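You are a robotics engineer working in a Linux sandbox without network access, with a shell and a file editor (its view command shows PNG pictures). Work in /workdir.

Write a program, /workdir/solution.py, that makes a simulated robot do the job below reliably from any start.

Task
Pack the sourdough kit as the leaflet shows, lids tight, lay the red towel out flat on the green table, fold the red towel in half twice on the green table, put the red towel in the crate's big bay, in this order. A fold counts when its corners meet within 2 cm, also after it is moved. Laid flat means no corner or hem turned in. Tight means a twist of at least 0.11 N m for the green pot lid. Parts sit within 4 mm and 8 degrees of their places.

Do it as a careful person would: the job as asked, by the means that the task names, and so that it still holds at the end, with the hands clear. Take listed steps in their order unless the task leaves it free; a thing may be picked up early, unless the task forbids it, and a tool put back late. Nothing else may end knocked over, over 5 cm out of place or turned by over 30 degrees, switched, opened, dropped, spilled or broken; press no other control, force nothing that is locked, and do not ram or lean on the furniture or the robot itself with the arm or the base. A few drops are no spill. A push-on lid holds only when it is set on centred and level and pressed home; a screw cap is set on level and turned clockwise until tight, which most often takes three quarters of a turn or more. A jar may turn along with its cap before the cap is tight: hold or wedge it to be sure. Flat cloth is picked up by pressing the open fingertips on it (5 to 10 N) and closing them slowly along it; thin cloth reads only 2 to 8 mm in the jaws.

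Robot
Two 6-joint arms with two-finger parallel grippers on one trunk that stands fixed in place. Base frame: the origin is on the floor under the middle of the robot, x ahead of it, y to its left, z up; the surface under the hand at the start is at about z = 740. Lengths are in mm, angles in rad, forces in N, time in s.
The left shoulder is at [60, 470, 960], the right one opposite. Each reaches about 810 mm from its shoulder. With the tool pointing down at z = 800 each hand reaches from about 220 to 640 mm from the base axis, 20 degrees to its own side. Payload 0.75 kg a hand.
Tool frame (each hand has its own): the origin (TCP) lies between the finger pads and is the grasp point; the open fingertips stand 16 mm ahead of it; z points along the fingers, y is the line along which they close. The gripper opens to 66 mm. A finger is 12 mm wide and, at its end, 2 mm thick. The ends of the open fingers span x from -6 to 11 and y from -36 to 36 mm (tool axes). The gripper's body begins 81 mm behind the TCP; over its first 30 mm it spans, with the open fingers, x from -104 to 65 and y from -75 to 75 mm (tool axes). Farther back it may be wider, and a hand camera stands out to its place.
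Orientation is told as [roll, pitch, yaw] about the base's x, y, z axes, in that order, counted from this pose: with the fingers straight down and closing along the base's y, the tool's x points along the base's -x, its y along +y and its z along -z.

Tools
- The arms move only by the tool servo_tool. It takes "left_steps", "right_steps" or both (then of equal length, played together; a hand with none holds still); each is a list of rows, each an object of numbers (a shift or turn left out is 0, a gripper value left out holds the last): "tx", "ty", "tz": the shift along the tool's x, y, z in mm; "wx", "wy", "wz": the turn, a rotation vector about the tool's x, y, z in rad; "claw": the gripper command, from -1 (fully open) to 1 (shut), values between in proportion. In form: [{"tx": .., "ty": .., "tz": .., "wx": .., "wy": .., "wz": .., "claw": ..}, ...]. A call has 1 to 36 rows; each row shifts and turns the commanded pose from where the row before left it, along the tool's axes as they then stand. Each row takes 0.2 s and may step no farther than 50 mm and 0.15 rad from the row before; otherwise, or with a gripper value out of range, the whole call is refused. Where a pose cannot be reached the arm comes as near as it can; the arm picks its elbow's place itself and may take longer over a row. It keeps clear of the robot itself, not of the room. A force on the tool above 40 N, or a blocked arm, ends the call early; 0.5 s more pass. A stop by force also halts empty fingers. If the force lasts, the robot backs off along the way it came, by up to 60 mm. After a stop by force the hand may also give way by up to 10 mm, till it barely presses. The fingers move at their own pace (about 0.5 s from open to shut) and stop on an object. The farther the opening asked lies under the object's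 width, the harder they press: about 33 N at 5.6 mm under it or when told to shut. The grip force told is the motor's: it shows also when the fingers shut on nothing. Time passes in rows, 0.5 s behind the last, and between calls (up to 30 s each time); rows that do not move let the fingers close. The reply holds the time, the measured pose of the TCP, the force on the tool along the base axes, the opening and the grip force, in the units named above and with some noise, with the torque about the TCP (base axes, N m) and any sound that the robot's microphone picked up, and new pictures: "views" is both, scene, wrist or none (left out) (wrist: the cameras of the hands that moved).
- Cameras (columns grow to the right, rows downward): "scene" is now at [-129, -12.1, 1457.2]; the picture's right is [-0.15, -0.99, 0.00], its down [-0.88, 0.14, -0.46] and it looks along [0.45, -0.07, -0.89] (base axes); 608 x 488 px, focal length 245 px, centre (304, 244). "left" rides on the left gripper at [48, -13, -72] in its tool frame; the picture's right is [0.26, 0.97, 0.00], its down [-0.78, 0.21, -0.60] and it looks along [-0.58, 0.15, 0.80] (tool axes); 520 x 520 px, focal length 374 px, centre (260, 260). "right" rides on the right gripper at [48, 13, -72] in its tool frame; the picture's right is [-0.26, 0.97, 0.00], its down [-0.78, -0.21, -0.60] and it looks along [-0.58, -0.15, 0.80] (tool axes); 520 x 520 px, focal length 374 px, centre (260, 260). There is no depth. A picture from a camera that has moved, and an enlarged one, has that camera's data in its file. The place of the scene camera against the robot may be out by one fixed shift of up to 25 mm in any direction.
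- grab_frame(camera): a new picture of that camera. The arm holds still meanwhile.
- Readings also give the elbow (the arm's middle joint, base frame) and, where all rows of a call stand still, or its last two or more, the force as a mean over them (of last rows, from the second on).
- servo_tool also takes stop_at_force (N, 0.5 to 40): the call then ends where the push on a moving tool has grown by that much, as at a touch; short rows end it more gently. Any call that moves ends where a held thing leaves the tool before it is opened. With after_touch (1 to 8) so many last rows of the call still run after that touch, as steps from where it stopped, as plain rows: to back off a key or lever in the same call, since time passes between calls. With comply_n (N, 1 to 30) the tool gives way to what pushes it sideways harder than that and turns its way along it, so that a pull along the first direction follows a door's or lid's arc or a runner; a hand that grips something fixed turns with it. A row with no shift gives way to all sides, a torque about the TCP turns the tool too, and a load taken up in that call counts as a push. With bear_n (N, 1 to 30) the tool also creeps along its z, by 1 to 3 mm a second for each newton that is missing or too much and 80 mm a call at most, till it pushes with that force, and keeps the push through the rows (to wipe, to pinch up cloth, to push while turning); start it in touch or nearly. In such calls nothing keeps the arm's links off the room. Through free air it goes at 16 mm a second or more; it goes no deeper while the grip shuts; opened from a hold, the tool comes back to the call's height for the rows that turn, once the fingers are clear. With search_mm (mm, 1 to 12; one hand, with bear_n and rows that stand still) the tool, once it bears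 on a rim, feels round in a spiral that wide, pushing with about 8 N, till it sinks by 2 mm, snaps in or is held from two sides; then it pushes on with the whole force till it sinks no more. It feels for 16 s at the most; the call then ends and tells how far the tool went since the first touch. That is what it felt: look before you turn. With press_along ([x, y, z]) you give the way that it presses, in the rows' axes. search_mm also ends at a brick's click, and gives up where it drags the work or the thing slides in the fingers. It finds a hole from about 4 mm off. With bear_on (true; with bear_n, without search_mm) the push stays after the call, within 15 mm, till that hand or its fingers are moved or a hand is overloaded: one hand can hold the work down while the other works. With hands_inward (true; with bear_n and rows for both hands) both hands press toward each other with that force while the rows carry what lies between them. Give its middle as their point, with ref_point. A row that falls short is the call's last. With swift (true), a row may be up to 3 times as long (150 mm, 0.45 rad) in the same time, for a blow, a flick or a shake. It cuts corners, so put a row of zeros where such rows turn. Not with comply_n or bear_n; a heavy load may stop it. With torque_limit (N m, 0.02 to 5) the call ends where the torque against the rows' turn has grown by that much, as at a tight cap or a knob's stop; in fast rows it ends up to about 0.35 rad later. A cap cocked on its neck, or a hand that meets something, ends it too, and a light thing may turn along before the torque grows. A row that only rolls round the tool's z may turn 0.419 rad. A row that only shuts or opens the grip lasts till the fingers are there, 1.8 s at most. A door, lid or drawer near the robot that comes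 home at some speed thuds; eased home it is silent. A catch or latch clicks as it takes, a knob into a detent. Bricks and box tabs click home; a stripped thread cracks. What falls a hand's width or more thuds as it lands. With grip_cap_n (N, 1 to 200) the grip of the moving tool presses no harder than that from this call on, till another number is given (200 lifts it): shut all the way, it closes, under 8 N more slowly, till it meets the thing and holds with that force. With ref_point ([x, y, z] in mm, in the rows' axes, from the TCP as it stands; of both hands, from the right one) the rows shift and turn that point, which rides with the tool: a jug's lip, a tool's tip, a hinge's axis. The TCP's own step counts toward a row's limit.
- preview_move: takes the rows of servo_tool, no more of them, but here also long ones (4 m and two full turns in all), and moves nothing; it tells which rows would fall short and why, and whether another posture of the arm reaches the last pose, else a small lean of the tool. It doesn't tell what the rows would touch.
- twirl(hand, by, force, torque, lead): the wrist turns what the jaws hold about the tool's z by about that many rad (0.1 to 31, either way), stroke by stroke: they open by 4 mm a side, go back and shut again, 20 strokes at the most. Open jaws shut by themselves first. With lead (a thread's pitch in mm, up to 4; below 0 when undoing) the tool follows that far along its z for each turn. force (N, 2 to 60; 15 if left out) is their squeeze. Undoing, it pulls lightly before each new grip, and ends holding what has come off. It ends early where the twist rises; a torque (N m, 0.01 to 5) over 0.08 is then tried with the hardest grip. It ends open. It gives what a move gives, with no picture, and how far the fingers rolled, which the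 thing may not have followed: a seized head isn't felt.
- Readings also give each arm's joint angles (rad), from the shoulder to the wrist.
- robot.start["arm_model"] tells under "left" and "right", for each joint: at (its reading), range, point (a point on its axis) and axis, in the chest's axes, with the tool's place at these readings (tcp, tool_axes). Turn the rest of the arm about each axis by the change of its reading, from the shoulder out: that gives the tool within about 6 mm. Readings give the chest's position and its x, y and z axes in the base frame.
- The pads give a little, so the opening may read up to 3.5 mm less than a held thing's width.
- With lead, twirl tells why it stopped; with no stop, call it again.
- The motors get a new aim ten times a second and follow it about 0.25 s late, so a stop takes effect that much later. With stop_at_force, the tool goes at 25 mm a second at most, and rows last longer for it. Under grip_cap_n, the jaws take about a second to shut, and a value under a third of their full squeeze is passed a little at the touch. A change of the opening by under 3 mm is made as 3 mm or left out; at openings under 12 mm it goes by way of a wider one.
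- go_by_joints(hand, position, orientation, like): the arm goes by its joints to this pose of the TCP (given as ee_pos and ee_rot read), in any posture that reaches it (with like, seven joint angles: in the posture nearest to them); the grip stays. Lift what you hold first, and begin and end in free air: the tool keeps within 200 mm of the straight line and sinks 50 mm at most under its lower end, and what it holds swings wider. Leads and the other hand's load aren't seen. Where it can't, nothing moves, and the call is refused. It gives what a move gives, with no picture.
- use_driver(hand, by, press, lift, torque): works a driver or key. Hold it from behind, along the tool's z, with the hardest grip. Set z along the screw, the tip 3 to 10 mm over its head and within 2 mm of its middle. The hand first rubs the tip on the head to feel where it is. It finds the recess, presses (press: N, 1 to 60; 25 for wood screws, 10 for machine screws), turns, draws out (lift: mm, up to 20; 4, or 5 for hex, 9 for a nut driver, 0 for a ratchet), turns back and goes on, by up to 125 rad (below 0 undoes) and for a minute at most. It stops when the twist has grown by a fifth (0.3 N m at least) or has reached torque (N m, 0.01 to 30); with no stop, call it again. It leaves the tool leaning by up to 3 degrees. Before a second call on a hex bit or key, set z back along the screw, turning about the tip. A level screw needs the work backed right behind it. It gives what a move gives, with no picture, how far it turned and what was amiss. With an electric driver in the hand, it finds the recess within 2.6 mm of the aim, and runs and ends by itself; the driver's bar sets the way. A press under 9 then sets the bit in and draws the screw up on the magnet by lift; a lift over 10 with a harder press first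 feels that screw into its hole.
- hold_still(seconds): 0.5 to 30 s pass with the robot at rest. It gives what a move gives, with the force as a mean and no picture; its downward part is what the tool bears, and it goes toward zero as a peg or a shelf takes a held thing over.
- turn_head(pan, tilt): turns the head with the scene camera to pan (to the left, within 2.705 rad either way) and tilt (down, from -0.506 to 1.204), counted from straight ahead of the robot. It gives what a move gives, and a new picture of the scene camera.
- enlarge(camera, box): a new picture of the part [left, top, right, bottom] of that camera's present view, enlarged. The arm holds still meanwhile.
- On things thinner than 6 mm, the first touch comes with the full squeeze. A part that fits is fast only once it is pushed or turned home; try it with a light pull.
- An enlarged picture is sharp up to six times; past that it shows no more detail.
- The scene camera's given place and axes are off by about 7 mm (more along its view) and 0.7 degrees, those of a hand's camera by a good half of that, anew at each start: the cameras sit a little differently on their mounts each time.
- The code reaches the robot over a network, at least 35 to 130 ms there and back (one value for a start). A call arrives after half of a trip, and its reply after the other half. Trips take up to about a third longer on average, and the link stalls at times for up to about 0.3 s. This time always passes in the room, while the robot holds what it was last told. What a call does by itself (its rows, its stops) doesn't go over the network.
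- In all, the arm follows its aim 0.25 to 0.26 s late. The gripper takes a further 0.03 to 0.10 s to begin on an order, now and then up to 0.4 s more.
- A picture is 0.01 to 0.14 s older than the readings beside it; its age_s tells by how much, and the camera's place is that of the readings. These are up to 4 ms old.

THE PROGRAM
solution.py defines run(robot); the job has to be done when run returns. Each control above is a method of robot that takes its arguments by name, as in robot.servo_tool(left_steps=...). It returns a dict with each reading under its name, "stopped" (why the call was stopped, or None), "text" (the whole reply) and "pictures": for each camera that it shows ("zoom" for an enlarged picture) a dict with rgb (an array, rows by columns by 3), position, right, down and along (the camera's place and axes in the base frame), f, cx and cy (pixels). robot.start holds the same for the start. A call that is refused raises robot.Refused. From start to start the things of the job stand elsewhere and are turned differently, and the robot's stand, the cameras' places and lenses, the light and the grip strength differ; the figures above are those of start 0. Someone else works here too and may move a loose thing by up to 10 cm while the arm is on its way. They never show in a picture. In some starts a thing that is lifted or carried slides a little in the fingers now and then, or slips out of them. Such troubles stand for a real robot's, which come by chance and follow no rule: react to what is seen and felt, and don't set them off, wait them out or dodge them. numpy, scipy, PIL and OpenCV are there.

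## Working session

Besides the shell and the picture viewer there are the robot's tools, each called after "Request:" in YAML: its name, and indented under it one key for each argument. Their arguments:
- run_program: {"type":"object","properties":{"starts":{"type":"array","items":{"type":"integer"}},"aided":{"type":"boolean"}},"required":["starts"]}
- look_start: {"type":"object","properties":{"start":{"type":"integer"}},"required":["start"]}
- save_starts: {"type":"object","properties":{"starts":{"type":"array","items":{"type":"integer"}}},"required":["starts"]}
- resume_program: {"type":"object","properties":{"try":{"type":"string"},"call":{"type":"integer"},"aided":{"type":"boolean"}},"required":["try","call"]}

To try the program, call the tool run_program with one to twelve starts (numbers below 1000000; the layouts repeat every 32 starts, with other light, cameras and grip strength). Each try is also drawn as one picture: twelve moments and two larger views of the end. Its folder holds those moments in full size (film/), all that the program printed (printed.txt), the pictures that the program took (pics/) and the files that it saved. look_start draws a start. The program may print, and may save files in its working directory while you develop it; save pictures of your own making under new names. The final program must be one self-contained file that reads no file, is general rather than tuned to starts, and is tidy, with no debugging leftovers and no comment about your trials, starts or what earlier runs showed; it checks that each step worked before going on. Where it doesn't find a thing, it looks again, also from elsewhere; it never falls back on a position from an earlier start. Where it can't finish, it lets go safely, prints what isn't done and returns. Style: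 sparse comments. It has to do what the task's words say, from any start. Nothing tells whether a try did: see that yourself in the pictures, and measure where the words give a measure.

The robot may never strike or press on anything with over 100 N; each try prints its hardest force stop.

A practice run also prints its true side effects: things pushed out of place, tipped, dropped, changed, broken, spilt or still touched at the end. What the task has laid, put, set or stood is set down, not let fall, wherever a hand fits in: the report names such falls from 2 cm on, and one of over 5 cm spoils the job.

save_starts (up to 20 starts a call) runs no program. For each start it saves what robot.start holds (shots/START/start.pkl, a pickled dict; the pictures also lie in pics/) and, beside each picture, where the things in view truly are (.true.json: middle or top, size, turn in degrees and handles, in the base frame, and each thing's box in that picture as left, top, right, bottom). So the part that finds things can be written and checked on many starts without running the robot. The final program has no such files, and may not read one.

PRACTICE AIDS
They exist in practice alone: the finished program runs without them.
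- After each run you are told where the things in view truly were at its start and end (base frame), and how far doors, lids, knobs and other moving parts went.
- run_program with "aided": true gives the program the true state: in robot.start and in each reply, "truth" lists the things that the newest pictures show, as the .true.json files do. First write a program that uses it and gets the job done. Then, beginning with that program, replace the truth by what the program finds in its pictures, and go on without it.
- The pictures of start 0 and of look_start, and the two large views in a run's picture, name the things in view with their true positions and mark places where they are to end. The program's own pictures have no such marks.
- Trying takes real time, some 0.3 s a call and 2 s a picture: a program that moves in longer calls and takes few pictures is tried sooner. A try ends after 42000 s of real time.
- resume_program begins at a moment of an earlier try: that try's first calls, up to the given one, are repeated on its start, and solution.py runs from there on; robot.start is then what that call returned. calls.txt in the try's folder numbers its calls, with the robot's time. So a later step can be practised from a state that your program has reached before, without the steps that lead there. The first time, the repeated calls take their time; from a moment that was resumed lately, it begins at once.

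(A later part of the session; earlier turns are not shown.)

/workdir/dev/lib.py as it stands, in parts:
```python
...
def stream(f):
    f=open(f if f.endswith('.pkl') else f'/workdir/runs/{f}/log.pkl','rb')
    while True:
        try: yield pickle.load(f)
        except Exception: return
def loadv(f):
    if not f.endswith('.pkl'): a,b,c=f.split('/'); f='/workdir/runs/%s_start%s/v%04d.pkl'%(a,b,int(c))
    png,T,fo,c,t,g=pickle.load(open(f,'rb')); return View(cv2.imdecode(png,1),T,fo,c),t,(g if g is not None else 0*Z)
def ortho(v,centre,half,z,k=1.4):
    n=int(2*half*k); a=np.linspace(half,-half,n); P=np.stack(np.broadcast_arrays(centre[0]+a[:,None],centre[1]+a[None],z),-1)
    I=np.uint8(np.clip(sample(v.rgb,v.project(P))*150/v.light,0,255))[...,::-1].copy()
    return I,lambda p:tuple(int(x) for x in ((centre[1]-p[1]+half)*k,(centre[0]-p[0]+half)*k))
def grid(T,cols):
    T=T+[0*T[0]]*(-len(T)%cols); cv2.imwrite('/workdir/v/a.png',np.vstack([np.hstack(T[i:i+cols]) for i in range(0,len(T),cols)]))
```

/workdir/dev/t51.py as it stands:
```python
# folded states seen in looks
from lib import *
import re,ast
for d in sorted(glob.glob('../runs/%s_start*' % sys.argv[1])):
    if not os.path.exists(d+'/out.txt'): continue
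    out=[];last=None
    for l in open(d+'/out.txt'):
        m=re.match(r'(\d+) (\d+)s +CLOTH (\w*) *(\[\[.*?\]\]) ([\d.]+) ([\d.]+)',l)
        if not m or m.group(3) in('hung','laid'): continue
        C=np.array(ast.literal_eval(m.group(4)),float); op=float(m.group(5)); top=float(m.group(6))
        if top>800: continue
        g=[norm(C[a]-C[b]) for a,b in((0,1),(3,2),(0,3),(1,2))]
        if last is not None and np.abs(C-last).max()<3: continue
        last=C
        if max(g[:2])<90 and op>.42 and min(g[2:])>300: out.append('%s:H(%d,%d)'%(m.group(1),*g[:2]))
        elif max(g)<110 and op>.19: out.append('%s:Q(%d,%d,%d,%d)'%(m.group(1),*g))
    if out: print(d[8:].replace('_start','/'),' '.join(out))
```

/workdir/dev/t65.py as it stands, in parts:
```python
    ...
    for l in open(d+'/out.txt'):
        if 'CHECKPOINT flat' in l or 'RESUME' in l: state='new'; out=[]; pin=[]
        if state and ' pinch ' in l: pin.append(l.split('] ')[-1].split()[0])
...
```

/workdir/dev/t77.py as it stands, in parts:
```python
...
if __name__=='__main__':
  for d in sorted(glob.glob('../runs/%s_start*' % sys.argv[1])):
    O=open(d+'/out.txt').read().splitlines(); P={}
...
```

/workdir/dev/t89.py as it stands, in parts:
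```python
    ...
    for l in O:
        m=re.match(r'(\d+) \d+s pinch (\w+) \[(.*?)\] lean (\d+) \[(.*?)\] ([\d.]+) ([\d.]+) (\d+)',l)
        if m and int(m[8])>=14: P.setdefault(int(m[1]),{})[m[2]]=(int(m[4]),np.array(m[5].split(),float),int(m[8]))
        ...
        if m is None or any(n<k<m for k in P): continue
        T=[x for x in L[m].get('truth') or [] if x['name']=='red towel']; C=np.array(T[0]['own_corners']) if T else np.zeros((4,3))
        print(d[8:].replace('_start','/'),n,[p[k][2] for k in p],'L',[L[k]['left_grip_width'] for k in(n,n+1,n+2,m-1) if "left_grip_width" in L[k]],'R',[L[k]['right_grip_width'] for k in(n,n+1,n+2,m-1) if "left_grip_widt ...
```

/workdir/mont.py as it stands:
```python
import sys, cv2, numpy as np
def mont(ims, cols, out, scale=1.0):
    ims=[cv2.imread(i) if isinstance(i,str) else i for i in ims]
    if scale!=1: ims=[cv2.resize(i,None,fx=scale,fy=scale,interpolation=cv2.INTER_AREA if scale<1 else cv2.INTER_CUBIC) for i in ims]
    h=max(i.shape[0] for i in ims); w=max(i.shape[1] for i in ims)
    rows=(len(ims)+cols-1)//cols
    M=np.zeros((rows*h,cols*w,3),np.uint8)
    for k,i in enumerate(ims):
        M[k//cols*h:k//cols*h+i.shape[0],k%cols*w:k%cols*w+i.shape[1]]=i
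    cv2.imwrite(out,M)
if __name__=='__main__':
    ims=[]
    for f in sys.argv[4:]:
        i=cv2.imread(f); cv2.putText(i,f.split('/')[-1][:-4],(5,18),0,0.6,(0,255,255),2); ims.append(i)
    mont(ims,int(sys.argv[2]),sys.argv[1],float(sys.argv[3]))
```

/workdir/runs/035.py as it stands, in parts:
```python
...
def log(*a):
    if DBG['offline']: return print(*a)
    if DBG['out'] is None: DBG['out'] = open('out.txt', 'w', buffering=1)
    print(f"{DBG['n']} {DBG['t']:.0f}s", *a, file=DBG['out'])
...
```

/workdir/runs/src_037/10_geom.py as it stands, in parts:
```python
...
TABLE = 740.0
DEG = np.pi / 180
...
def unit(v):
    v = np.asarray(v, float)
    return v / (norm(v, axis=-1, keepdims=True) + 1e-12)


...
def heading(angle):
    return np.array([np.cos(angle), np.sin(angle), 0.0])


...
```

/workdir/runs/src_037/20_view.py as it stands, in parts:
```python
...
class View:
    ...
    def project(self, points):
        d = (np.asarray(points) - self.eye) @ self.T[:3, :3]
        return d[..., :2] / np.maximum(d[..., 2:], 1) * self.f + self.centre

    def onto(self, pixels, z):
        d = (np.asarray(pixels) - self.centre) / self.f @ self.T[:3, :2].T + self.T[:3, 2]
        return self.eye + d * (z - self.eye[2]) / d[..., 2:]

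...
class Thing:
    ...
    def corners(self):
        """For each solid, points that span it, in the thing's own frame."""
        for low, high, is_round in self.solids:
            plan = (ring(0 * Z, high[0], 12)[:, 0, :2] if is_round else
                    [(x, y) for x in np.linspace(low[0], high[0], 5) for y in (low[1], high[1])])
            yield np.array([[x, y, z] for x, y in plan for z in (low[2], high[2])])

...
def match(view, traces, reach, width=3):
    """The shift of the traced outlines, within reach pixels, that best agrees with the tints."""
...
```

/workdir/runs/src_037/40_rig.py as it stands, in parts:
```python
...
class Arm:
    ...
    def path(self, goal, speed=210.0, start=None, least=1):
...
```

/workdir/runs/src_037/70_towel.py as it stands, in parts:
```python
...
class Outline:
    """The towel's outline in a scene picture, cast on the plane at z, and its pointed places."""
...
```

Request:
run_program:
  starts: [64,65,68,69,72,74,75,77,78,79,83,49]
  aided: true

```text
start 64: the program ran to its end; ended at 2188 s after 1534 calls; force stops 0; side effects: sk towel is still touched; picture: runs/037_start64/film.png
truly, at the start (base frame, mm): sourdough kit crate middle [567.0, -420.0, 758.0], turned -146.0 degrees; starter pot middle [504.0, 285.0, 771.0], turned 110.0 degrees; flour pot middle [333.0, 466.0, 768.0], turned -43.0 degrees; seed pot middle [601.0, 205.0, 765.0], turned 9.0 degrees; salt pot middle [330.0, 351.0, 762.0], turned -121.0 degrees; round flour brush middle [403.0, 417.0, 768.0], turned -93.0 degrees; small bowl scraper middle [411.0, 307.0, 776.0], turned -72.0 degrees; green pot lid middle [308.0, 278.0, 747.0], turned 84.0 degrees; yellow pot lid middle [496.0, 99.0, 747.0], turned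 173.0 degrees; purple pot lid middle [533.0, 443.0, 747.0], turned -25.0 degrees; blue pot lid middle [357.0, 114.0, 747.0], turned 46.0 degrees; red towel middle [414.0, -28.0, 757.0], its own corners [[471.0, 8.0, 741.0], [531.0, -96.0, 743.0], [353.0, -21.0, 748.0], [348.0, 95.0, 752.0]], 26% lying open; green table top [600.0, -70.0, 740.0], turned -90.0 degrees; crate's big bay top [601.0, -472.0, 745.0], turned -146.0 degrees; scraper rest middle [411.0, 307.0, 749.0], turned -72.0 degrees
truly, at the end (base frame, mm): sourdough kit crate middle [510.0, -418.0, 758.0], turned -10.0 degrees; starter pot middle [405.0, -563.0, 776.0], turned 39.0 degrees; flour pot middle [481.0, -577.0, 773.0], turned -122.0 degrees; seed pot middle [556.0, -591.0, 770.0], turned 44.0 degrees; salt pot middle [570.0, -526.0, 767.0], turned -27.0 degrees; round flour brush middle [411.0, -497.0, 773.0], turned -43.0 degrees; small bowl scraper middle [492.0, -510.0, 775.0], turned 169.0 degrees; green pot lid middle [405.0, -563.0, 804.0], turned -40.0 degrees; yellow pot lid middle [481.0, -577.0, 798.0], turned 179.0 degrees; purple pot lid middle [556.0, -591.0, 792.0], turned 25.0 degrees; blue pot lid middle [570.0, -526.0, 786.0], turned -175.0 degrees; red towel middle [230.0, 73.0, 947.0], its own corners [[237.0, 211.0, 737.0], [216.0, 170.0, 1007.0], [225.0, -44.0, 1023.0], [213.0, 147.0, 971.0]], 12% lying open; green table top [600.0, -70.0, 740.0], turned -90.0 degrees; crate's big bay top [521.0, -357.0, 745.0], turned -10.0 degrees; scraper rest middle [305.0, 498.0, 749.0], turned 1.0 degrees

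start 65: the program ran to its end; ended at 1930 s after 1296 calls; force stops 0; side effects: none; picture: runs/037_start65/film.png
truly, at the start (base frame, mm): sourdough kit crate middle [490.0, -236.0, 758.0], turned -83.0 degrees; starter pot middle [565.0, 334.0, 771.0], turned 120.0 degrees; flour pot middle [285.0, 454.0, 768.0], turned 164.0 degrees; seed pot middle [365.0, 254.0, 765.0], turned -178.0 degrees; salt pot middle [483.0, 188.0, 762.0], turned 87.0 degrees; round flour brush middle [568.0, 572.0, 768.0], turned -79.0 degrees; small bowl scraper middle [391.0, 368.0, 776.0], turned -114.0 degrees; green pot lid middle [267.0, 318.0, 747.0], turned -103.0 degrees; yellow pot lid middle [583.0, 444.0, 747.0], turned 42.0 degrees; purple pot lid middle [459.0, 266.0, 747.0], turned 72.0 degrees; blue pot lid middle [424.0, 461.0, 747.0], turned -175.0 degrees; red towel middle [380.0, 82.0, 759.0], its own corners [[431.0, 131.0, 741.0], [500.0, 34.0, 741.0], [301.0, 73.0, 741.0], [285.0, 195.0, 751.0]], 27% lying open; green table top [550.0, 80.0, 740.0], turned -90.0 degrees; crate's big bay top [551.0, -229.0, 745.0], turned -83.0 degrees; scraper rest middle [391.0, 368.0, 749.0], turned -114.0 degrees
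truly, at the end (base frame, mm): sourdough kit crate middle [472.0, -358.0, 758.0], turned 1.0 degrees; starter pot middle [398.0, -521.0, 776.0], turned 65.0 degrees; flour pot middle [475.0, -519.0, 773.0], turned -134.0 degrees; seed pot middle [553.0, -517.0, 770.0], turned -85.0 degrees; salt pot middle [551.0, -451.0, 767.0], turned 88.0 degrees; round flour brush middle [392.0, -454.0, 773.0], turned -82.0 degrees; small bowl scraper middle [475.0, -451.0, 775.0], turned -179.0 degrees; green pot lid middle [398.0, -521.0, 804.0], turned -157.0 degrees; yellow pot lid middle [475.0, -519.0, 798.0], turned 21.0 degrees; purple pot lid middle [553.0, -517.0, 792.0], turned 13.0 degrees; blue pot lid middle [551.0, -451.0, 786.0], turned 127.0 degrees; red towel middle [473.0, -270.0, 749.0], its own corners [[392.0, -173.0, 753.0], [387.0, -181.0, 753.0], [387.0, -176.0, 746.0], [394.0, -175.0, 752.0]], 26% lying open; green table top [550.0, 80.0, 740.0], turned -90.0 degrees; crate's big bay top [471.0, -296.0, 745.0], turned 1.0 degrees; scraper rest middle [393.0, 367.0, 749.0], turned -114.0 degrees

start 68: the program ran to its end; ended at 2007 s after 1454 calls; force stops 0; side effects: none; picture: runs/037_start68/film.png
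truly, at the start (base frame, mm): sourdough kit crate middle [527.0, -310.0, 758.0], turned -172.0 degrees; starter pot middle [341.0, 184.0, 771.0], turned -135.0 degrees; flour pot middle [550.0, 250.0, 768.0], turned 4.0 degrees; seed pot middle [384.0, 318.0, 765.0], turned -81.0 degrees; salt pot middle [568.0, 33.0, 762.0], turned 38.0 degrees; round flour brush middle [329.0, 533.0, 768.0], turned -62.0 degrees; small bowl scraper middle [417.0, 414.0, 776.0], turned -104.0 degrees; green pot lid middle [506.0, 571.0, 747.0], turned -156.0 degrees; yellow pot lid middle [597.0, 413.0, 747.0], turned -67.0 degrees; purple pot lid middle [323.0, 449.0, 747.0], turned -36.0 degrees; blue pot lid middle [309.0, 301.0, 747.0], turned -41.0 degrees; red towel middle [380.0, 32.0, 759.0], its own corners [[431.0, 81.0, 741.0], [500.0, -16.0, 741.0], [301.0, 23.0, 741.0], [285.0, 145.0, 751.0]], 27% lying open; green table top [550.0, 30.0, 740.0], turned -90.0 degrees; crate's big bay top [536.0, -372.0, 745.0], turned -172.0 degrees; scraper rest middle [417.0, 414.0, 749.0], turned -104.0 degrees; sourdough kit leaflet middle [768.0, 396.0, 873.0], turned -94.0 degrees
truly, at the end (base frame, mm): sourdough kit crate middle [480.0, -420.0, 758.0], turned -2.0 degrees; starter pot middle [396.0, -577.0, 776.0], turned -27.0 degrees; flour pot middle [475.0, -581.0, 773.0], turned -134.0 degrees; seed pot middle [552.0, -585.0, 770.0], turned 142.0 degrees; salt pot middle [555.0, -519.0, 767.0], turned 142.0 degrees; round flour brush middle [395.0, -511.0, 773.0], turned 99.0 degrees; small bowl scraper middle [476.0, -514.0, 775.0], turned -2.0 degrees; green pot lid middle [396.0, -577.0, 804.0], turned -110.0 degrees; yellow pot lid middle [475.0, -581.0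, 798.0], turned 4.0 degrees; purple pot lid middle [552.0, -585.0, 792.0], turned -51.0 degrees; blue pot lid middle [555.0, -519.0, 786.0], turned -43.0 degrees; red towel middle [486.0, -346.0, 749.0], its own corners [[406.0, -245.0, 752.0], [415.0, -249.0, 755.0], [409.0, -248.0, 746.0], [419.0, -246.0, 751.0]], 26% lying open; green table top [550.0, 30.0, 740.0], turned -90.0 degrees; crate's big bay top [482.0, -358.0, 745.0], turned -2.0 degrees; scraper rest middle [416.0, 414.0, 749.0], turned -104.0 degrees

start 69: the program ran to its end; ended at 1820 s after 1239 calls; force stops 0; side effects: sk towel is still touched; picture: runs/037_start69/film.png
truly, at the start (base frame, mm): sourdough kit crate middle [478.0, -492.0, 758.0], turned -89.0 degrees; starter pot middle [485.0, 62.0, 771.0], turned 122.0 degrees; flour pot middle [667.0, -205.0, 768.0], turned 166.0 degrees; seed pot middle [453.0, -22.0, 765.0], turned 79.0 degrees; salt pot middle [280.0, 84.0, 762.0], turned -31.0 degrees; round flour brush middle [544.0, 327.0, 768.0], turned -80.0 degrees; small bowl scraper middle [353.0, 211.0, 776.0], turned -56.0 degrees; green pot lid middle [266.0, 176.0, 747.0], turned 6.0 degrees; yellow pot lid middle [447.0, 311.0, 747.0], turned 174.0 degrees; purple pot lid middle [353.0, 354.0, 747.0], turned -138.0 degrees; blue pot lid middle [382.0, 122.0, 747.0], turned -69.0 degrees; red towel middle [356.0, -183.0, 758.0], its own corners [[409.0, -142.0, 741.0], [472.0, -243.0, 754.0], [276.0, -189.0, 741.0], [297.0, -80.0, 741.0]], 25% lying open; green table top [550.0, -170.0, 740.0], turned -90.0 degrees; crate's big bay top [540.0, -491.0, 745.0], turned -89.0 degrees; scraper rest middle [353.0, 211.0, 749.0], turned -56.0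 degrees; sourdough kit leaflet middle [736.0, 170.0, 873.0], turned -82.0 degrees
truly, at the end (base frame, mm): sourdough kit crate middle [471.0, -486.0, 758.0], turned -11.0 degrees; starter pot middle [363.0, -630.0, 776.0], turned 57.0 degrees; flour pot middle [439.0, -643.0, 773.0], turned -100.0 degrees; seed pot middle [516.0, -659.0, 770.0], turned 107.0 degrees; salt pot middle [529.0, -595.0, 767.0], turned 6.0 degrees; round flour brush middle [372.0, -563.0, 773.0], turned -32.0 degrees; small bowl scraper middle [451.0, -578.0, 775.0], turned 168.0 degrees; green pot lid middle [363.0, -630.0, 804.0], turned 74.0 degrees; yellow pot lid middle [439.0, -643.0, 798.0], turned 117.0 degrees; purple pot lid middle [516.0, -659.0, 792.0], turned 150.0 degrees; blue pot lid middle [529.0, -595.0, 786.0], turned -22.0 degrees; red towel middle [417.0, 40.0, 1095.0], its own corners [[328.0, 1.0, 1018.0], [421.0, -76.0, 1164.0], [425.0, 89.0, 883.0], [425.0, 115.0, 1124.0]], 16% lying open; green table top [550.0, -170.0, 740.0], turned -90.0 degrees; crate's big bay top [483.0, -426.0, 745.0], turned -11.0 degrees

start 72: the program ran to its end; ended at 1911 s after 1358 calls; force stops 0; side effects: sk towel is still touched; picture: runs/037_start72/film.png
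truly, at the start (base frame, mm): sourdough kit crate middle [599.0, -342.0, 758.0], turned 177.0 degrees; starter pot middle [485.0, 340.0, 771.0], turned -82.0 degrees; flour pot middle [532.0, -10.0, 768.0], turned -88.0 degrees; seed pot middle [508.0, 230.0, 765.0], turned -36.0 degrees; salt pot middle [465.0, 74.0, 762.0], turned -63.0 degrees; round flour brush middle [553.0, 134.0, 768.0], turned -136.0 degrees; small bowl scraper middle [402.0, 276.0, 776.0], turned -67.0 degrees; green pot lid middle [271.0, 423.0, 747.0], turned 40.0 degrees; yellow pot lid middle [298.0, 165.0, 747.0], turned -15.0 degrees; purple pot lid middle [571.0, 352.0, 747.0], turned -26.0 degrees; blue pot lid middle [501.0, 445.0, 747.0], turned 119.0 degrees; red towel middle [380.0, -68.0, 759.0], its own corners [[431.0, -19.0, 741.0], [500.0, -116.0, 741.0], [301.0, -77.0, 741.0], [285.0, 45.0, 751.0]], 27% lying open; green table top [550.0, -70.0, 740.0], turned -90.0 degrees; crate's big bay top [596.0, -404.0, 745.0], turned 177.0 degrees; scraper rest middle [402.0, 276.0, 749.0], turned -67.0 degrees
truly, at the end (base frame, mm): sourdough kit crate middle [462.0, -435.0, 758.0], turned 27.0 degrees; starter pot middle [467.0, -613.0, 776.0], turned 94.0 degrees; flour pot middle [535.0, -579.0, 773.0], turned 72.0 degrees; seed pot middle [605.0, -543.0, 770.0], turned -145.0 degrees; salt pot middle [574.0, -484.0, 767.0], turned 20.0 degrees; round flour brush middle [432.0, -557.0, 773.0], turned -4.0 degrees; small bowl scraper middle [505.0, -518.0, 775.0], turned -153.0 degrees; green pot lid middle [467.0, -613.0, 804.0], turned -157.0 degrees; yellow pot lid middle [535.0, -579.0, 798.0], turned 116.0 degrees; purple pot lid middle [605.0, -543.0, 792.0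], turned 49.0 degrees; blue pot lid middle [574.0, -484.0, 786.0], turned 141.0 degrees; red towel middle [542.0, 5.0, 750.0], its own corners [[583.0, 228.0, 764.0], [452.0, 58.0, 753.0], [581.0, -204.0, 765.0], [465.0, -5.0, 741.0]], 38% lying open; green table top [550.0, -70.0, 740.0], turned -90.0 degrees; crate's big bay top [433.0, -380.0, 745.0], turned 27.0 degrees; sourdough kit leaflet middle [786.0, 244.0, 873.0], turned -90.0 degrees

start 74: the program ran to its end; ended at 2287 s after 1537 calls; force stops 0; side effects: sk towel is still touched; picture: runs/037_start74/film.png
truly, at the start (base frame, mm): sourdough kit crate middle [568.0, -272.0, 758.0], turned 57.0 degrees; starter pot middle [577.0, 436.0, 771.0], turned -83.0 degrees; flour pot middle [328.0, 559.0, 768.0], turned 99.0 degrees; seed pot middle [663.0, 446.0, 765.0], turned -128.0 degrees; salt pot middle [674.0, 184.0, 762.0], turned -143.0 degrees; round flour brush middle [582.0, 232.0, 768.0], turned -7.0 degrees; small bowl scraper middle [305.0, 435.0, 776.0], turned -86.0 degrees; green pot lid middle [409.0, 451.0, 747.0], turned -75.0 degrees; yellow pot lid middle [494.0, 332.0, 747.0], turned 78.0 degrees; purple pot lid middle [353.0, 287.0, 747.0], turned -14.0 degrees; blue pot lid middle [599.0, 100.0, 747.0], turned 80.0 degrees; red towel middle [406.0, 58.0, 758.0], its own corners [[461.0, 75.0, 741.0], [524.0, 0.0, 759.0], [342.0, 39.0, 741.0], [322.0, 189.0, 741.0]], 29% lying open; green table top [600.0, 80.0, 740.0], turned -90.0 degrees; crate's big bay top [516.0, -238.0, 745.0], turned 57.0 degrees; scraper rest middle [305.0, 435.0, 749.0], turned -86.0 degrees; sourdough kit leaflet middle [820.0, 445.0, 873.0], turned -90.0 degrees
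truly, at the end (base frame, mm): sourdough kit crate middle [527.0, -358.0, 758.0], turned 6.0 degrees; starter pot middle [464.0, -525.0, 776.0], turned 56.0 degrees; flour pot middle [543.0, -518.0, 773.0], turned -15.0 degrees; seed pot middle [621.0, -510.0, 770.0], turned 68.0 degrees; salt pot middle [614.0, -443.0, 767.0], turned 37.0 degrees; round flour brush middle [455.0, -460.0, 773.0], turned -136.0 degrees; small bowl scraper middle [535.0, -451.0, 775.0], turned 6.0 degrees; green pot lid middle [464.0, -525.0, 804.0], turned -83.0 degrees; yellow pot lid middle [543.0, -518.0, 798.0], turned -67.0 degrees; purple pot lid middle [621.0, -510.0, 792.0], turned -69.0 degrees; blue pot lid middle [614.0, -443.0, 786.0], turned -81.0 degrees; red towel middle [237.0, 24.0, 984.0], its own corners [[251.0, 58.0, 811.0], [270.0, 33.0, 839.0], [227.0, -4.0, 1142.0], [232.0, -3.0, 1181.0]], 7% lying open; green table top [600.0, 80.0, 740.0], turned -90.0 degrees; crate's big bay top [521.0, -296.0, 745.0], turned 6.0 degrees; scraper rest middle [305.0, 435.0, 749.0], turned -86.0 degrees

start 75: the program ran to its end; ended at 2918 s after 1603 calls; force stops 1, the hardest at 40 N; side effects: sk towel is still touched; picture: runs/037_start75/film.png
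truly, at the start (base frame, mm): sourdough kit crate middle [722.0, -288.0, 758.0], turned -143.0 degrees; starter pot middle [570.0, 463.0, 771.0], turned -125.0 degrees; flour pot middle [460.0, 553.0, 768.0], turned 88.0 degrees; seed pot middle [589.0, 576.0, 765.0], turned 176.0 degrees; salt pot middle [583.0, 272.0, 762.0], turned 130.0 degrees; round flour brush middle [508.0, 181.0, 768.0], turned 80.0 degrees; small bowl scraper middle [498.0, 305.0, 776.0], turned -110.0 degrees; green pot lid middle [412.0, 402.0, 747.0], turned -19.0 degrees; yellow pot lid middle [363.0, 191.0, 747.0], turned 36.0 degrees; purple pot lid middle [370.0, 497.0, 747.0], turned 50.0 degrees; blue pot lid middle [367.0, 288.0, 747.0], turned 13.0 degrees; red towel middle [480.0, 32.0, 759.0], its own corners [[531.0, 81.0, 741.0], [600.0, -16.0, 741.0], [401.0, 23.0, 741.0], [385.0, 145.0, 751.0]], 27% lying open; green table top [650.0, 30.0, 740.0], turned -90.0 degrees; crate's big bay top [760.0, -338.0, 745.0], turned -143.0 degrees; scraper rest middle [498.0, 305.0, 749.0], turned -110.0 degrees
truly, at the end (base frame, mm): sourdough kit crate middle [468.0, -419.0, 758.0], turned -2.0 degrees; starter pot middle [570.0, 463.0, 771.0], turned -125.0 degrees; flour pot middle [460.0, 553.0, 768.0], turned 88.0 degrees; seed pot middle [589.0, 576.0, 765.0], turned 176.0 degrees; green pot lid middle [412.0, 402.0, 747.0], turned -19.0 degrees; yellow pot lid middle [403.0, 214.0, 747.0], turned 92.0 degrees; purple pot lid middle [370.0, 497.0, 747.0], turned 50.0 degrees; blue pot lid middle [379.0, 300.0, 747.0], turned 39.0 degrees; red towel middle [538.0, 47.0, 746.0], its own corners [[569.0, 290.0, 765.0], [382.0, 55.0, 741.0], [594.0, -152.0, 767.0], [380.0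, -5.0, 741.0]], 48% lying open; green table top [650.0, 30.0, 740.0], turned -90.0 degrees; crate's big bay top [470.0, -357.0, 745.0], turned -2.0 degrees; sourdough kit leaflet middle [792.0, 355.0, 873.0], turned -102.0 degrees; scraper rest middle [358.0, 500.0, 764.0], turned 1.0 degrees

start 77: the program ran to its end; ended at 3360 s after 2769 calls; force stops 0; side effects: sk starter is still touched; sk starter lid is still touched; picture: runs/037_start77/film.png
truly, at the start (base frame, mm): sourdough kit crate middle [490.0, -499.0, 758.0], turned -168.0 degrees; starter pot middle [497.0, 241.0, 771.0], turned 110.0 degrees; flour pot middle [378.0, 50.0, 768.0], turned -121.0 degrees; seed pot middle [558.0, 94.0, 765.0], turned -13.0 degrees; salt pot middle [481.0, 74.0, 762.0], turned 94.0 degrees; round flour brush middle [502.0, -6.0, 768.0], turned -4.0 degrees; small bowl scraper middle [282.0, 192.0, 776.0], turned -91.0 degrees; green pot lid middle [277.0, 40.0, 747.0], turned 1.0 degrees; yellow pot lid middle [308.0, 343.0, 747.0], turned -132.0 degrees; purple pot lid middle [388.0, 168.0, 747.0], turned 86.0 degrees; blue pot lid middle [601.0, 365.0, 747.0], turned 27.0 degrees; red towel middle [403.0, -145.0, 758.0], its own corners [[456.0, -92.0, 741.0], [509.0, -198.0, 746.0], [323.0, -150.0, 741.0], [338.0, -36.0, 741.0]], 26% lying open; green table top [550.0, -170.0, 740.0], turned -90.0 degrees; crate's big bay top [502.0, -559.0, 745.0], turned -168.0 degrees; scraper rest middle [282.0, 192.0, 749.0], turned -91.0 degrees
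truly, at the end (base frame, mm): sourdough kit crate middle [510.0, -555.0, 758.0], turned -140.0 degrees; starter pot middle [467.0, -380.0, 776.0], turned 112.0 degrees; flour pot middle [408.0, -431.0, 773.0], turned -172.0 degrees; seed pot middle [348.0, -481.0, 770.0], turned -93.0 degrees; salt pot middle [390.0, -531.0, 767.0], turned 29.0 degrees; round flour brush middle [514.0, -429.0, 773.0], turned -24.0 degrees; small bowl scraper middle [451.0, -484.0, 775.0], turned 39.0 degrees; green pot lid middle [467.0, -380.0, 804.0], turned -102.0 degrees; yellow pot lid middle [308.0, 343.0, 747.0], turned -132.0 degrees; purple pot lid middle [388.0, 168.0, 747.0], turned 86.0 degrees; blue pot lid middle [601.0, 365.0, 747.0], turned 27.0 degrees; red towel middle [403.0, -145.0, 758.0], its own corners [[456.0, -92.0, 741.0], [509.0, -198.0, 746.0], [323.0, -150.0, 741.0], [338.0, -36.0, 741.0]], 26% lying open; green table top [550.0, -170.0, 740.0], turned -90.0 degrees; crate's big bay top [550.0, -602.0, 745.0], turned -140.0 degrees

start 78: the program ran to its end; ended at 2277 s after 1541 calls; force stops 0; side effects: sk towel is still touched; picture: runs/037_start78/film.png
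truly, at the start (base frame, mm): sourdough kit crate middle [533.0, -249.0, 758.0], turned 106.0 degrees; starter pot middle [410.0, 528.0, 771.0], turned -30.0 degrees; flour pot middle [666.0, 341.0, 768.0], turned -68.0 degrees; seed pot middle [610.0, 205.0, 765.0], turned -128.0 degrees; salt pot middle [410.0, 261.0, 762.0], turned -25.0 degrees; round flour brush middle [473.0, 168.0, 768.0], turned -22.0 degrees; small bowl scraper middle [498.0, 427.0, 776.0], turned -117.0 degrees; green pot lid middle [407.0, 407.0, 747.0], turned -116.0 degrees; yellow pot lid middle [573.0, 306.0, 747.0], turned -132.0 degrees; purple pot lid middle [506.0, 518.0, 747.0], turned -146.0 degrees; blue pot lid middle [336.0, 192.0, 747.0], turned 119.0 degrees; red towel middle [431.0, 15.0, 759.0], its own corners [[496.0, 45.0, 741.0], [542.0, -48.0, 754.0], [368.0, 11.0, 741.0], [378.0, 126.0, 741.0]], 26% lying open; green table top [600.0, 30.0, 740.0], turned -90.0 degrees; crate's big bay top [473.0, -267.0, 745.0], turned 106.0 degrees; scraper rest middle [498.0, 427.0, 749.0], turned -117.0 degrees
truly, at the end (base frame, mm): sourdough kit crate middle [484.0, -401.0, 758.0], turned 0.0 degrees; starter pot middle [407.0, -562.0, 776.0], turned 4.0 degrees; flour pot middle [486.0, -563.0, 773.0], turned 142.0 degrees; seed pot middle [564.0, -563.0, 770.0], turned 96.0 degrees; salt pot middle [564.0, -497.0, 767.0], turned -159.0 degrees; round flour brush middle [403.0, -498.0, 773.0], turned -143.0 degrees; small bowl scraper middle [486.0, -494.0, 775.0], turned 1.0 degrees; green pot lid middle [407.0, -562.0, 804.0], turned -130.0 degrees; yellow pot lid middle [486.0, -563.0, 798.0], turned 32.0 degrees; purple pot lid middle [564.0, -563.0, 792.0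], turned -40.0 degrees; blue pot lid middle [564.0, -497.0, 786.0], turned -60.0 degrees; red towel middle [209.0, 22.0, 973.0], its own corners [[182.0, -28.0, 816.0], [204.0, -182.0, 1021.0], [184.0, 63.0, 844.0], [233.0, 275.0, 1011.0]], 23% lying open; green table top [600.0, 30.0, 740.0], turned -90.0 degrees; crate's big bay top [484.0, -339.0, 745.0], turned 0.0 degrees; scraper rest middle [304.0, 497.0, 749.0], turned 180.0 degrees

start 79: the program ran to its end; ended at 2268 s after 1533 calls; force stops 0; side effects: sk towel is still touched; picture: runs/037_start79/film.png
truly, at the start (base frame, mm): sourdough kit crate middle [576.0, -568.0, 758.0], turned 106.0 degrees; starter pot middle [321.0, 129.0, 771.0], turned -33.0 degrees; flour pot middle [365.0, -48.0, 768.0], turned 156.0 degrees; seed pot middle [621.0, 119.0, 765.0], turned -23.0 degrees; salt pot middle [392.0, 35.0, 762.0], turned 79.0 degrees; round flour brush middle [624.0, 12.0, 768.0], turned -46.0 degrees; small bowl scraper middle [455.0, 130.0, 776.0], turned -101.0 degrees; green pot lid middle [349.0, 302.0, 747.0], turned 32.0 degrees; yellow pot lid middle [436.0, 274.0, 747.0], turned 78.0 degrees; purple pot lid middle [527.0, -11.0, 747.0], turned 130.0 degrees; blue pot lid middle [649.0, -114.0, 747.0], turned 165.0 degrees; red towel middle [420.0, -238.0, 757.0], its own corners [[467.0, -209.0, 741.0], [547.0, -256.0, 746.0], [344.0, -270.0, 741.0], [321.0, -144.0, 741.0]], 28% lying open; green table top [600.0, -220.0, 740.0], turned -90.0 degrees; crate's big bay top [516.0, -585.0, 745.0], turned 106.0 degrees
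truly, at the end (base frame, mm): sourdough kit crate middle [529.0, -449.0, 758.0], turned 25.0 degrees; starter pot middle [525.0, -627.0, 776.0], turned 129.0 degrees; flour pot middle [597.0, -595.0, 773.0], turned -15.0 degrees; seed pot middle [668.0, -562.0, 770.0], turned -179.0 degrees; salt pot middle [641.0, -502.0, 767.0], turned -91.0 degrees; round flour brush middle [495.0, -570.0, 773.0], turned 26.0 degrees; small bowl scraper middle [568.0, -533.0, 775.0], turned -155.0 degrees; green pot lid middle [525.0, -627.0, 804.0], turned -15.0 degrees; yellow pot lid middle [597.0, -595.0, 798.0], turned -123.0 degrees; purple pot lid middle [668.0, -562.0, 792.0], turned 20.0 degrees; blue pot lid middle [641.0, -502.0, 786.0], turned 145.0 degrees; red towel middle [432.0, 6.0, 1055.0], its own corners [[494.0, 41.0, 994.0], [421.0, 14.0, 823.0], [425.0, 122.0, 1156.0], [401.0, -72.0, 1154.0]], 11% lying open; green table top [600.0, -220.0, 740.0], turned -90.0 degrees; crate's big bay top [502.0, -392.0, 745.0], turned 25.0 degrees

start 83: the program ran to its end; ended at 2039 s after 1388 calls; force stops 0; side effects: sk towel is still touched; picture: runs/037_start83/film.png
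truly, at the start (base frame, mm): sourdough kit crate middle [523.0, -243.0, 758.0], turned -8.0 degrees; starter pot middle [507.0, 463.0, 771.0], turned -70.0 degrees; flour pot middle [617.0, 337.0, 768.0], turned -67.0 degrees; seed pot middle [313.0, 436.0, 765.0], turned 38.0 degrees; salt pot middle [504.0, 292.0, 762.0], turned 145.0 degrees; round flour brush middle [321.0, 536.0, 768.0], turned -17.0 degrees; small bowl scraper middle [409.0, 494.0, 776.0], turned -111.0 degrees; green pot lid middle [493.0, 608.0, 747.0], turned -147.0 degrees; yellow pot lid middle [386.0, 390.0, 747.0], turned 11.0 degrees; purple pot lid middle [316.0, 273.0, 747.0], turned -110.0 degrees; blue pot lid middle [479.0, 227.0, 747.0], turned 174.0 degrees; red towel middle [401.0, 97.0, 755.0], its own corners [[465.0, 110.0, 741.0], [517.0, 21.0, 751.0], [347.0, 81.0, 741.0], [334.0, 221.0, 741.0]], 31% lying open; green table top [600.0, 80.0, 740.0], turned -90.0 degrees; crate's big bay top [531.0, -182.0, 745.0], turned -8.0 degrees; scraper rest middle [409.0, 494.0, 749.0], turned -111.0 degrees; sourdough kit leaflet middle [792.0, 396.0, 873.0], turned -88.0 degrees
truly, at the end (base frame, mm): sourdough kit crate middle [532.0, -361.0, 758.0], turned 1.0 degrees; starter pot middle [457.0, -524.0, 776.0], turned 135.0 degrees; flour pot middle [536.0, -521.0, 773.0], turned -127.0 degrees; salt pot middle [613.0, -454.0, 767.0], turned 74.0 degrees; round flour brush middle [452.0, -458.0, 773.0], turned 164.0 degrees; small bowl scraper middle [534.0, -454.0, 775.0], turned -179.0 degrees; green pot lid middle [457.0, -524.0, 804.0], turned -138.0 degrees; purple pot lid middle [614.0, -520.0, 792.0], turned -94.0 degrees; blue pot lid middle [613.0, -454.0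, 786.0], turned 55.0 degrees; red towel middle [441.0, 31.0, 743.0], its own corners [[609.0, -162.0, 756.0], [276.0, -125.0, 747.0], [300.0, 235.0, 740.0], [582.0, 213.0, 753.0]], 88% lying open; green table top [600.0, 80.0, 740.0], turned -90.0 degrees; crate's big bay top [531.0, -299.0, 745.0], turned 1.0 degrees; scraper rest middle [409.0, 494.0, 749.0], turned -111.0 degrees

start 49: the program ran to its end; ended at 2200 s after 1442 calls; force stops 0; side effects: sk towel is still touched; picture: runs/037_start49/film.png
truly, at the start (base frame, mm): sourdough kit crate middle [538.0, -290.0, 758.0], turned -88.0 degrees; starter pot middle [318.0, 254.0, 771.0], turned 114.0 degrees; flour pot middle [637.0, 368.0, 768.0], turned 13.0 degrees; seed pot middle [595.0, 39.0, 765.0], turned 173.0 degrees; salt pot middle [571.0, 286.0, 762.0], turned 51.0 degrees; round flour brush middle [351.0, 125.0, 768.0], turned -95.0 degrees; small bowl scraper middle [474.0, 306.0, 776.0], turned -65.0 degrees; green pot lid middle [402.0, 438.0, 747.0], turned 161.0 degrees; yellow pot lid middle [607.0, 142.0, 747.0], turned -109.0 degrees; purple pot lid middle [499.0, 463.0, 747.0], turned -120.0 degrees; blue pot lid middle [499.0, 392.0, 747.0], turned -79.0 degrees; red towel middle [430.0, -18.0, 759.0], its own corners [[481.0, 31.0, 741.0], [550.0, -66.0, 741.0], [351.0, -27.0, 741.0], [335.0, 95.0, 751.0]], 27% lying open; green table top [600.0, -20.0, 740.0], turned -90.0 degrees; crate's big bay top [600.0, -288.0, 745.0], turned -88.0 degrees; scraper rest middle [474.0, 306.0, 749.0], turned -65.0 degrees
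truly, at the end (base frame, mm): sourdough kit crate middle [499.0, -428.0, 758.0], turned -8.0 degrees; starter pot middle [401.0, -579.0, 776.0], turned 46.0 degrees; flour pot middle [478.0, -588.0, 773.0], turned 36.0 degrees; seed pot middle [555.0, -598.0, 770.0], turned 150.0 degrees; salt pot middle [564.0, -532.0, 767.0], turned 118.0 degrees; round flour brush middle [404.0, -511.0, 773.0], turned 3.0 degrees; small bowl scraper middle [488.0, -521.0, 775.0], turned 173.0 degrees; green pot lid middle [401.0, -579.0, 804.0], turned -57.0 degrees; yellow pot lid middle [478.0, -588.0, 798.0], turned -117.0 degrees; purple pot lid middle [555.0, -598.0, 792.0], turned -68.0 degrees; blue pot lid middle [564.0, -532.0, 786.0], turned -117.0 degrees; red towel middle [437.0, 25.0, 1036.0], its own corners [[417.0, 209.0, 859.0], [411.0, 183.0, 1140.0], [420.0, -130.0, 1146.0], [429.0, -157.0, 921.0]], 12% lying open; green table top [600.0, -20.0, 740.0], turned -90.0 degrees; crate's big bay top [508.0, -367.0, 745.0], turned -8.0 degrees
```

```bash
cd /workdir; cat > sum.sh <<'E'
# sum.sh NNN
for d in runs/$1_start*; do echo -n "${d#*start}: "; grep -E "REGRIP|SPREAD|TROUBLE|CHECKPOINT|PACKED|TOWEL|EXCEP" $d/out.txt | sed -E 's/ [0-9]+s / /; s/^[0-9]+ REGRIP (l|r)[a-z]* (T|F).*/\1\2/; s/^[0-9]+ SPREAD //; s/CHECKPOINT //; s/TOWEL TROUBLE the /!!/; s/TROUBLE the /!/; s/ real.*//; s/ out of the fingers//; s/ is uneven//' | grep -v packed | cut -c1-30 | tr '\n' ' ' | cut -c1-${2:-480}; echo; done
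E
bash sum.sh 037; cd dev; OMP_NUM_THREADS=1 python3 t51.py 037
```

```text
49: 597 !blue lid is no longer whe 662 PACKED 10 751 aside lT N F N F N F rF lT rF rT lF rF lT N F X N N X rF 1397 !towel cannot be reached rF lT 

64: 110 !brush is no longer where  205 !green pot slipped 282 !yellow pot slipped 731 PACKED 10 864 aside rF lT N 978 flat 1014 fold1 1042 fold2 1075 TOWEL True 1106 aside rF N 1196 flat 1231 !!first fold 1240 aside rF lF lF lT rF lF lT rF rT lF lT rF lF lT 

65: 650 PACKED 10 741 aside rF lT N 845 flat 879 !!first fold 888 aside rF lF lF rF rF lF lT rF rT rT lT N 1171 flat 1205 fold1 1231 fold2 1262 TOWEL True 

68: 594 !yellow lid does not snap  788 PACKED 10 914 aside rF lT N 1022 flat 1056 !!first fold 1065 aside rF lF lF lT lT rF rT lF lT rF rT rT N 1356 flat 1390 fold1 1416 fold2 1448 TOWEL True 

69: 592 PACKED 10 687 aside lF lT lT rF lF lT rF rF lF rF rT lF lT rF lF rF lF lT rF rT lF lT rF rT lF rF 

72: 540 !purple lid is no longer w 679 PACKED 10 810 aside lF N 893 flat 927 !!first fold 936 aside rF lF rT lF rF rT lF lF rT N 1177 flat 1213 !!first fold 1222 aside rF lF lT lT rF rF lT 

74: 397 !blue pot slipped 746 PACKED 10 812 aside rF lT N 926 flat 964 fold1 1019 !!second fold 1048 aside rF rT N F N lT rF lT N 1363 flat 1400 !!first fold 1409 aside rF lF 1463 !towel slipped lF rF rT lF 

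75: 160 !brush slipped 190 !brush is nowhere to be se 220 !brush is nowhere to be se 250 !brush is nowhere to be se 280 !brush is nowhere to be se 310 !brush is nowhere to be se 340 !brush is nowhere to be se 370 !brush is nowhere to be se 400 !brush is nowhere to be se 430 !brush is nowhere to be se 460 !brush is nowhere to be se 490 !brush is nowhere to be se 520 !brush is nowhere to be se 550 !brush is nowhere to be se 580 !brush is nowhere to be se 610 !brush is nowhere to be

77: 443 UNPACKED green lid 588 !green lid does not come t 742 !green lid does not come t 895 UNPACKED green lid 1079 UNPACKED green lid 1224 UNPACKED green lid 1371 !green lid does not come  1527 !green lid does not come  1695 !green lid does not come  1855 !green lid does not come  2013 !green lid does not come  2173 !green lid does not come  2326 UNPACKED green lid 2424 UNPACKED green lid 2572 UNPACKED green lid 2719 !green lid does not come  

78: 167 !green pot is no longer wh 701 PACKED 10 793 aside rF lT N 895 flat 929 fold1 955 fold2 970 !fingers miss the folded t 989 !fingers miss the folded t 1025 !!towel does not lie fold 1053 aside lF rF rT rT lF lF lT rF lF rF N N F N N 1455 flat 1490 !!first fold 1499 aside rF 

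79: 233 !crate keeps moving 725 PACKED 10 839 aside lT N X F 997 flat 1031 fold1 1096 fold2 1129 TOWEL True 1181 aside lF rT N 1300 flat 1336 fold1 1395 !!second fold 1404 aside rF lF lF lT rF lF 

83: 209 !yellow pot is no longer w 688 PACKED 10 716 aside rF lF rT N 843 flat 877 fold1 910 !!second fold 919 aside rF lF lF rF rT rT lF lF rF rF lT N F X F N F 1359 !fingers miss the towel N 

037/64 1005:H(5,12) 1014:H(5,13) 1042:Q(5,15,5,16) 1061:Q(7,10,6,13) 1222:H(20,33) 1231:H(20,31)
037/65 871:H(29,8) 879:H(31,7) 1197:H(7,7) 1205:H(5,7) 1231:Q(14,17,6,9) 1248:Q(8,9,3,8)
037/68 1048:H(12,14) 1056:H(10,14) 1382:H(5,8) 1390:H(5,8) 1416:Q(7,20,17,19) 1434:Q(9,11,13,10)
037/72 919:H(20,14) 927:H(20,12) 1205:H(14,15) 1213:H(14,15)
037/74 955:H(3,7) 995:H(3,18) 1392:H(30,11) 1400:H(36,11)
037/75 1434:H(8,20)
037/78 921:H(5,12) 955:Q(15,9,5,7) 981:Q(15,10,4,9) 1011:Q(36,10,5,25) 1482:H(30,18)
037/79 1023:H(22,16) 1031:H(13,16) 1059:H(21,6) 1096:Q(32,24,24,33) 1115:Q(13,20,22,18) 1129:Q(8,19,23,31) 1327:H(10,11) 1365:H(5,20) 1395:Q(21,39,17,70)
037/83 869:H(9,18) 877:H(7,19) 910:Q(37,26,17,50)
```

```bash
cd /workdir/dev; export OMP_NUM_THREADS=1; cat > t90.py <<'E'
# fold 1: corners in the pinch frame before/after gather, hung, laid, final
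from lib import *
import re
for d in sorted(sum([glob.glob('../runs/%s_start*'%a) for a in sys.argv[1:]],[])):
    if not os.path.exists(d+'/out.txt'): continue
    O=open(d+'/out.txt').read().splitlines(); ends=[int(l.split()[0]) for l in O if ' fold1 [' in l]
    if not ends: continue
    C=[None]; L=[None]
    for name,k,r,t in stream(d+'/log.pkl'):
        T=[x for x in r.get('truth') or [] if x['name']=='red towel']; C.append(np.array(T[0]['own_corners']) if T else None); L.append(r)
    for e in ends:
        P={}
        for l in O:
            m=re.match(r'(\d+) \d+s pinch (\w+) \[(.*?)\] lean (\d+) \[(.*?)\] ([\d.]+)',l)
            if m and int(m[1])<e: P[m[2]]=(int(m[1]),np.array(m[3].split(),float),np.array(m[5].split(),float))
        n=P['left'][0]; h=max(int(l.split()[0]) for l in O if 'CLOTH hung' in l and int(l.split()[0])<e)
        if any(C[i] is None for i in(n-2,n,h,e)): continue
        a,b=P['left'][1],P['right'][1]; u=unit(a-b); w=np.cross(u,Z); A=C[n-2]; s=(A-a)@w; t=(A-(a+b)/2)@u
        out=[]; H=heading(25*DEG); V=np.cross(Z,H)
        for side in(-1,1):
            i,j=[next(k for k in range(4) if t[k]*side>0 and s[k]*f>0) for f in(-1,1)]
            out.append('pre %3d,%3d mv %3d,%3d hung %3d,%3d laid %3d,%3d end %3d,%3d'%(s[i]+s[j],t[j]-t[i],(C[n]-A)[i]@w,(C[n]-A)[j]@w,C[h][i,2]-C[h][j,2],(C[h][j]-C[h][i])@V,(C[h+2][j]-C[h+2][i])@H,(C[h+2][j]-C[h+2][i])@V,(C[e][j]-C[e][i])@H,(C[e][j]-C[e][i])@V))
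        print(d[9:].replace('_start','/'),'%4d'%n,' | '.join(out),'z',P['right'][2][2],P['left'][2][2])
E
python3 t90.py 035 037
```

```text
35/0  337 pre   2,  2 mv  17,-18 hung -18,  0 laid   8,  4 end   8,  3 | pre   0,  0 mv  21,-15 hung  -2,  0 laid   4,  0 end   4,  0 z -0.6 0.0
35/2  302 pre  -4,  4 mv  16,-16 hung -10,  2 laid   3,  3 end   3,  3 | pre  -4,  1 mv  18,-18 hung  -1,  0 laid   5, -1 end   4, -1 z -1.5 -1.0
35/4  333 pre -16, -1 mv  20,-13 hung  -9,  0 laid   3,  0 end   3,  0 | pre -16, -3 mv  19,-14 hung  -3, -4 laid   3, -4 end   2, -3 z -0.8 -0.7
35/7  392 pre -19, 11 mv  21,-13 hung  -9, 10 laid   4, 13 end   2, 14 | pre -17,  4 mv  24,-22 hung -19,  3 laid -10,  9 end  -9,  8 z 0.8 0.8
35/8  455 pre -11, -2 mv  10,-23 hung -38,-16 laid  25,-14 end  25,-14 | pre -22,-26 mv  16,-19 hung -13,-29 laid  18,-15 end   0,-14 z -0.7 -0.2
37/64  988 pre   0, -2 mv  20,-17 hung -11, -5 laid   4,  0 end   4,  0 | pre   1,  0 mv  17,-17 hung   2, -1 laid   8, -5 end   8, -6 z -1.3 -1.0
37/64 1205 pre  -2, -9 mv  19,-36 hung -28,-19 laid -28,-20 end -25,-17 | pre   0, -9 mv  17,-15 hung  -1,-18 laid   9,-18 end   7,-19 z -1.2 -1.2
37/65  854 pre   3,  5 mv  35,-15 hung  -3,  3 laid  27,  7 end  30, 10 | pre   2, -3 mv  19,-14 hung   3, -1 laid   7,  3 end   7,  3 z -1.1 -1.2
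37/65 1180 pre   2, 13 mv  50,-19 hung -11, 11 laid   0,  6 end   0,  5 | pre  -8, 11 mv  19,-13 hung  -4,  3 laid   3,  1 end   2,  0 z -0.9 -1.1
37/68 1031 pre -13,  7 mv  19,-16 hung -10, 13 laid   3, 11 end   2,  9 | pre -14,  0 mv  18,-20 hung -18,  4 laid -11,  7 end -11,  7 z -0.7 -1.2
37/68 1365 pre -13,  8 mv  17,-15 hung -15,  5 laid   1,  4 end   2,  4 | pre -15,  7 mv  21,-16 hung   2,  1 laid   8,  0 end   8, -1 z -0.7 -1.1
37/72  902 pre -14,  2 mv  20,-14 hung -12, 14 laid   2, 13 end   1, 11 | pre -13,  2 mv  19,-18 hung -23, 10 laid -14, 12 end -14, 12 z -1.4 -0.7
37/72 1188 pre -16,  0 mv  -5, -2 hung -36,-13 laid  -8, -8 end  -7, -8 | pre -20, -5 mv   0,  0 hung -17,-15 laid  -7,-14 end -12, -7 z 2.3 1.9
37/74  938 pre  -1,  0 mv   0,  4 hung -10,  0 laid   3,  0 end   3,  0 | pre   0,  0 mv   5,  3 hung   1,  0 laid   6, -2 end   7, -1 z 0.5 0.6
37/74 1375 pre  -3, -5 mv   4,  7 hung  -4,  6 laid   8,  8 end   8,  8 | pre -21, -5 mv  -2, -3 hung -27,  2 laid -28,  4 end -31,  7 z 4.6 1.8
37/75 1417 pre -12,  0 mv  16,-18 hung -24,  1 laid -18,  0 end -18,  0 | pre  -8,  3 mv  20,-20 hung -12,  0 laid  -6,  2 end  -7,  2 z -1.2 -0.5
37/78  904 pre -13,  3 mv  13,-15 hung -18,  4 laid   1,  5 end   2,  4 | pre -15,  0 mv  18,-20 hung -14,  5 laid  -8,  6 end  -9,  6 z -1.0 -0.9
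37/78 1465 pre -15, -8 mv  10,-21 hung -37,-18 laid -24,-17 end -24,-17 | pre -13, -8 mv  35,-24 hung  -7,-16 laid  -6,-15 end  -6,-14 z -0.9 -1.1
37/79 1006 pre -15, -2 mv  19,-18 hung -20, -9 laid -10, -9 end -12, -9 | pre -18, -7 mv  47,-19 hung  -7,-20 laid   0,-14 end   1,-10 z -0.5 -0.2
37/79 1310 pre -12,  6 mv  20,-19 hung -19, -1 laid  -7, -1 end  -7, -1 | pre -10,  3 mv  20,-13 hung   1, -7 laid  10, -2 end  10, -2 z -0.8 -0.6
37/83  852 pre  -2, -1 mv  17,-21 hung -25,  0 laid -15, -5 end -15, -5 | pre   0,  0 mv  18,-16 hung  -2, -6 laid   5, -7 end   3, -7 z -0.2 -0.5
```

```bash
cd /workdir/dev; export OMP_NUM_THREADS=1; cat > t91.py <<'E'
# flat and fold-1 looks side by side
from lib import *
T=[]
for d in sorted(glob.glob('../runs/%s_start*'%sys.argv[1])):
    O=open(d+'/out.txt').read().splitlines(); fl=None
    if d.endswith('75'): continue
    for l in O:
        if 'CHECKPOINT flat' in l: fl=int(l.split()[0])
        if ' fold1 [' in l:
            for n in (fl,int(l.split()[0])):
                v,t,g=loadv(d+'/v%04d.pkl'%n); o=Outline(v); I,px=ortho(v,o.corners.mean(0),235,TABLE+2,.62)
                C=np.array(t['own_corners'])+g
                for c in C: cv2.circle(I,px(v.onto(v.project(c),TABLE+2)),2,(255,0,0),-1)
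                cv2.putText(I,'%s/%d'%(d[-2:],n),(2,12),0,.45,(0,0,0),1); T.append(I)
grid(T,6)
E
python3 t91.py 037
```

```text
(no output)
```

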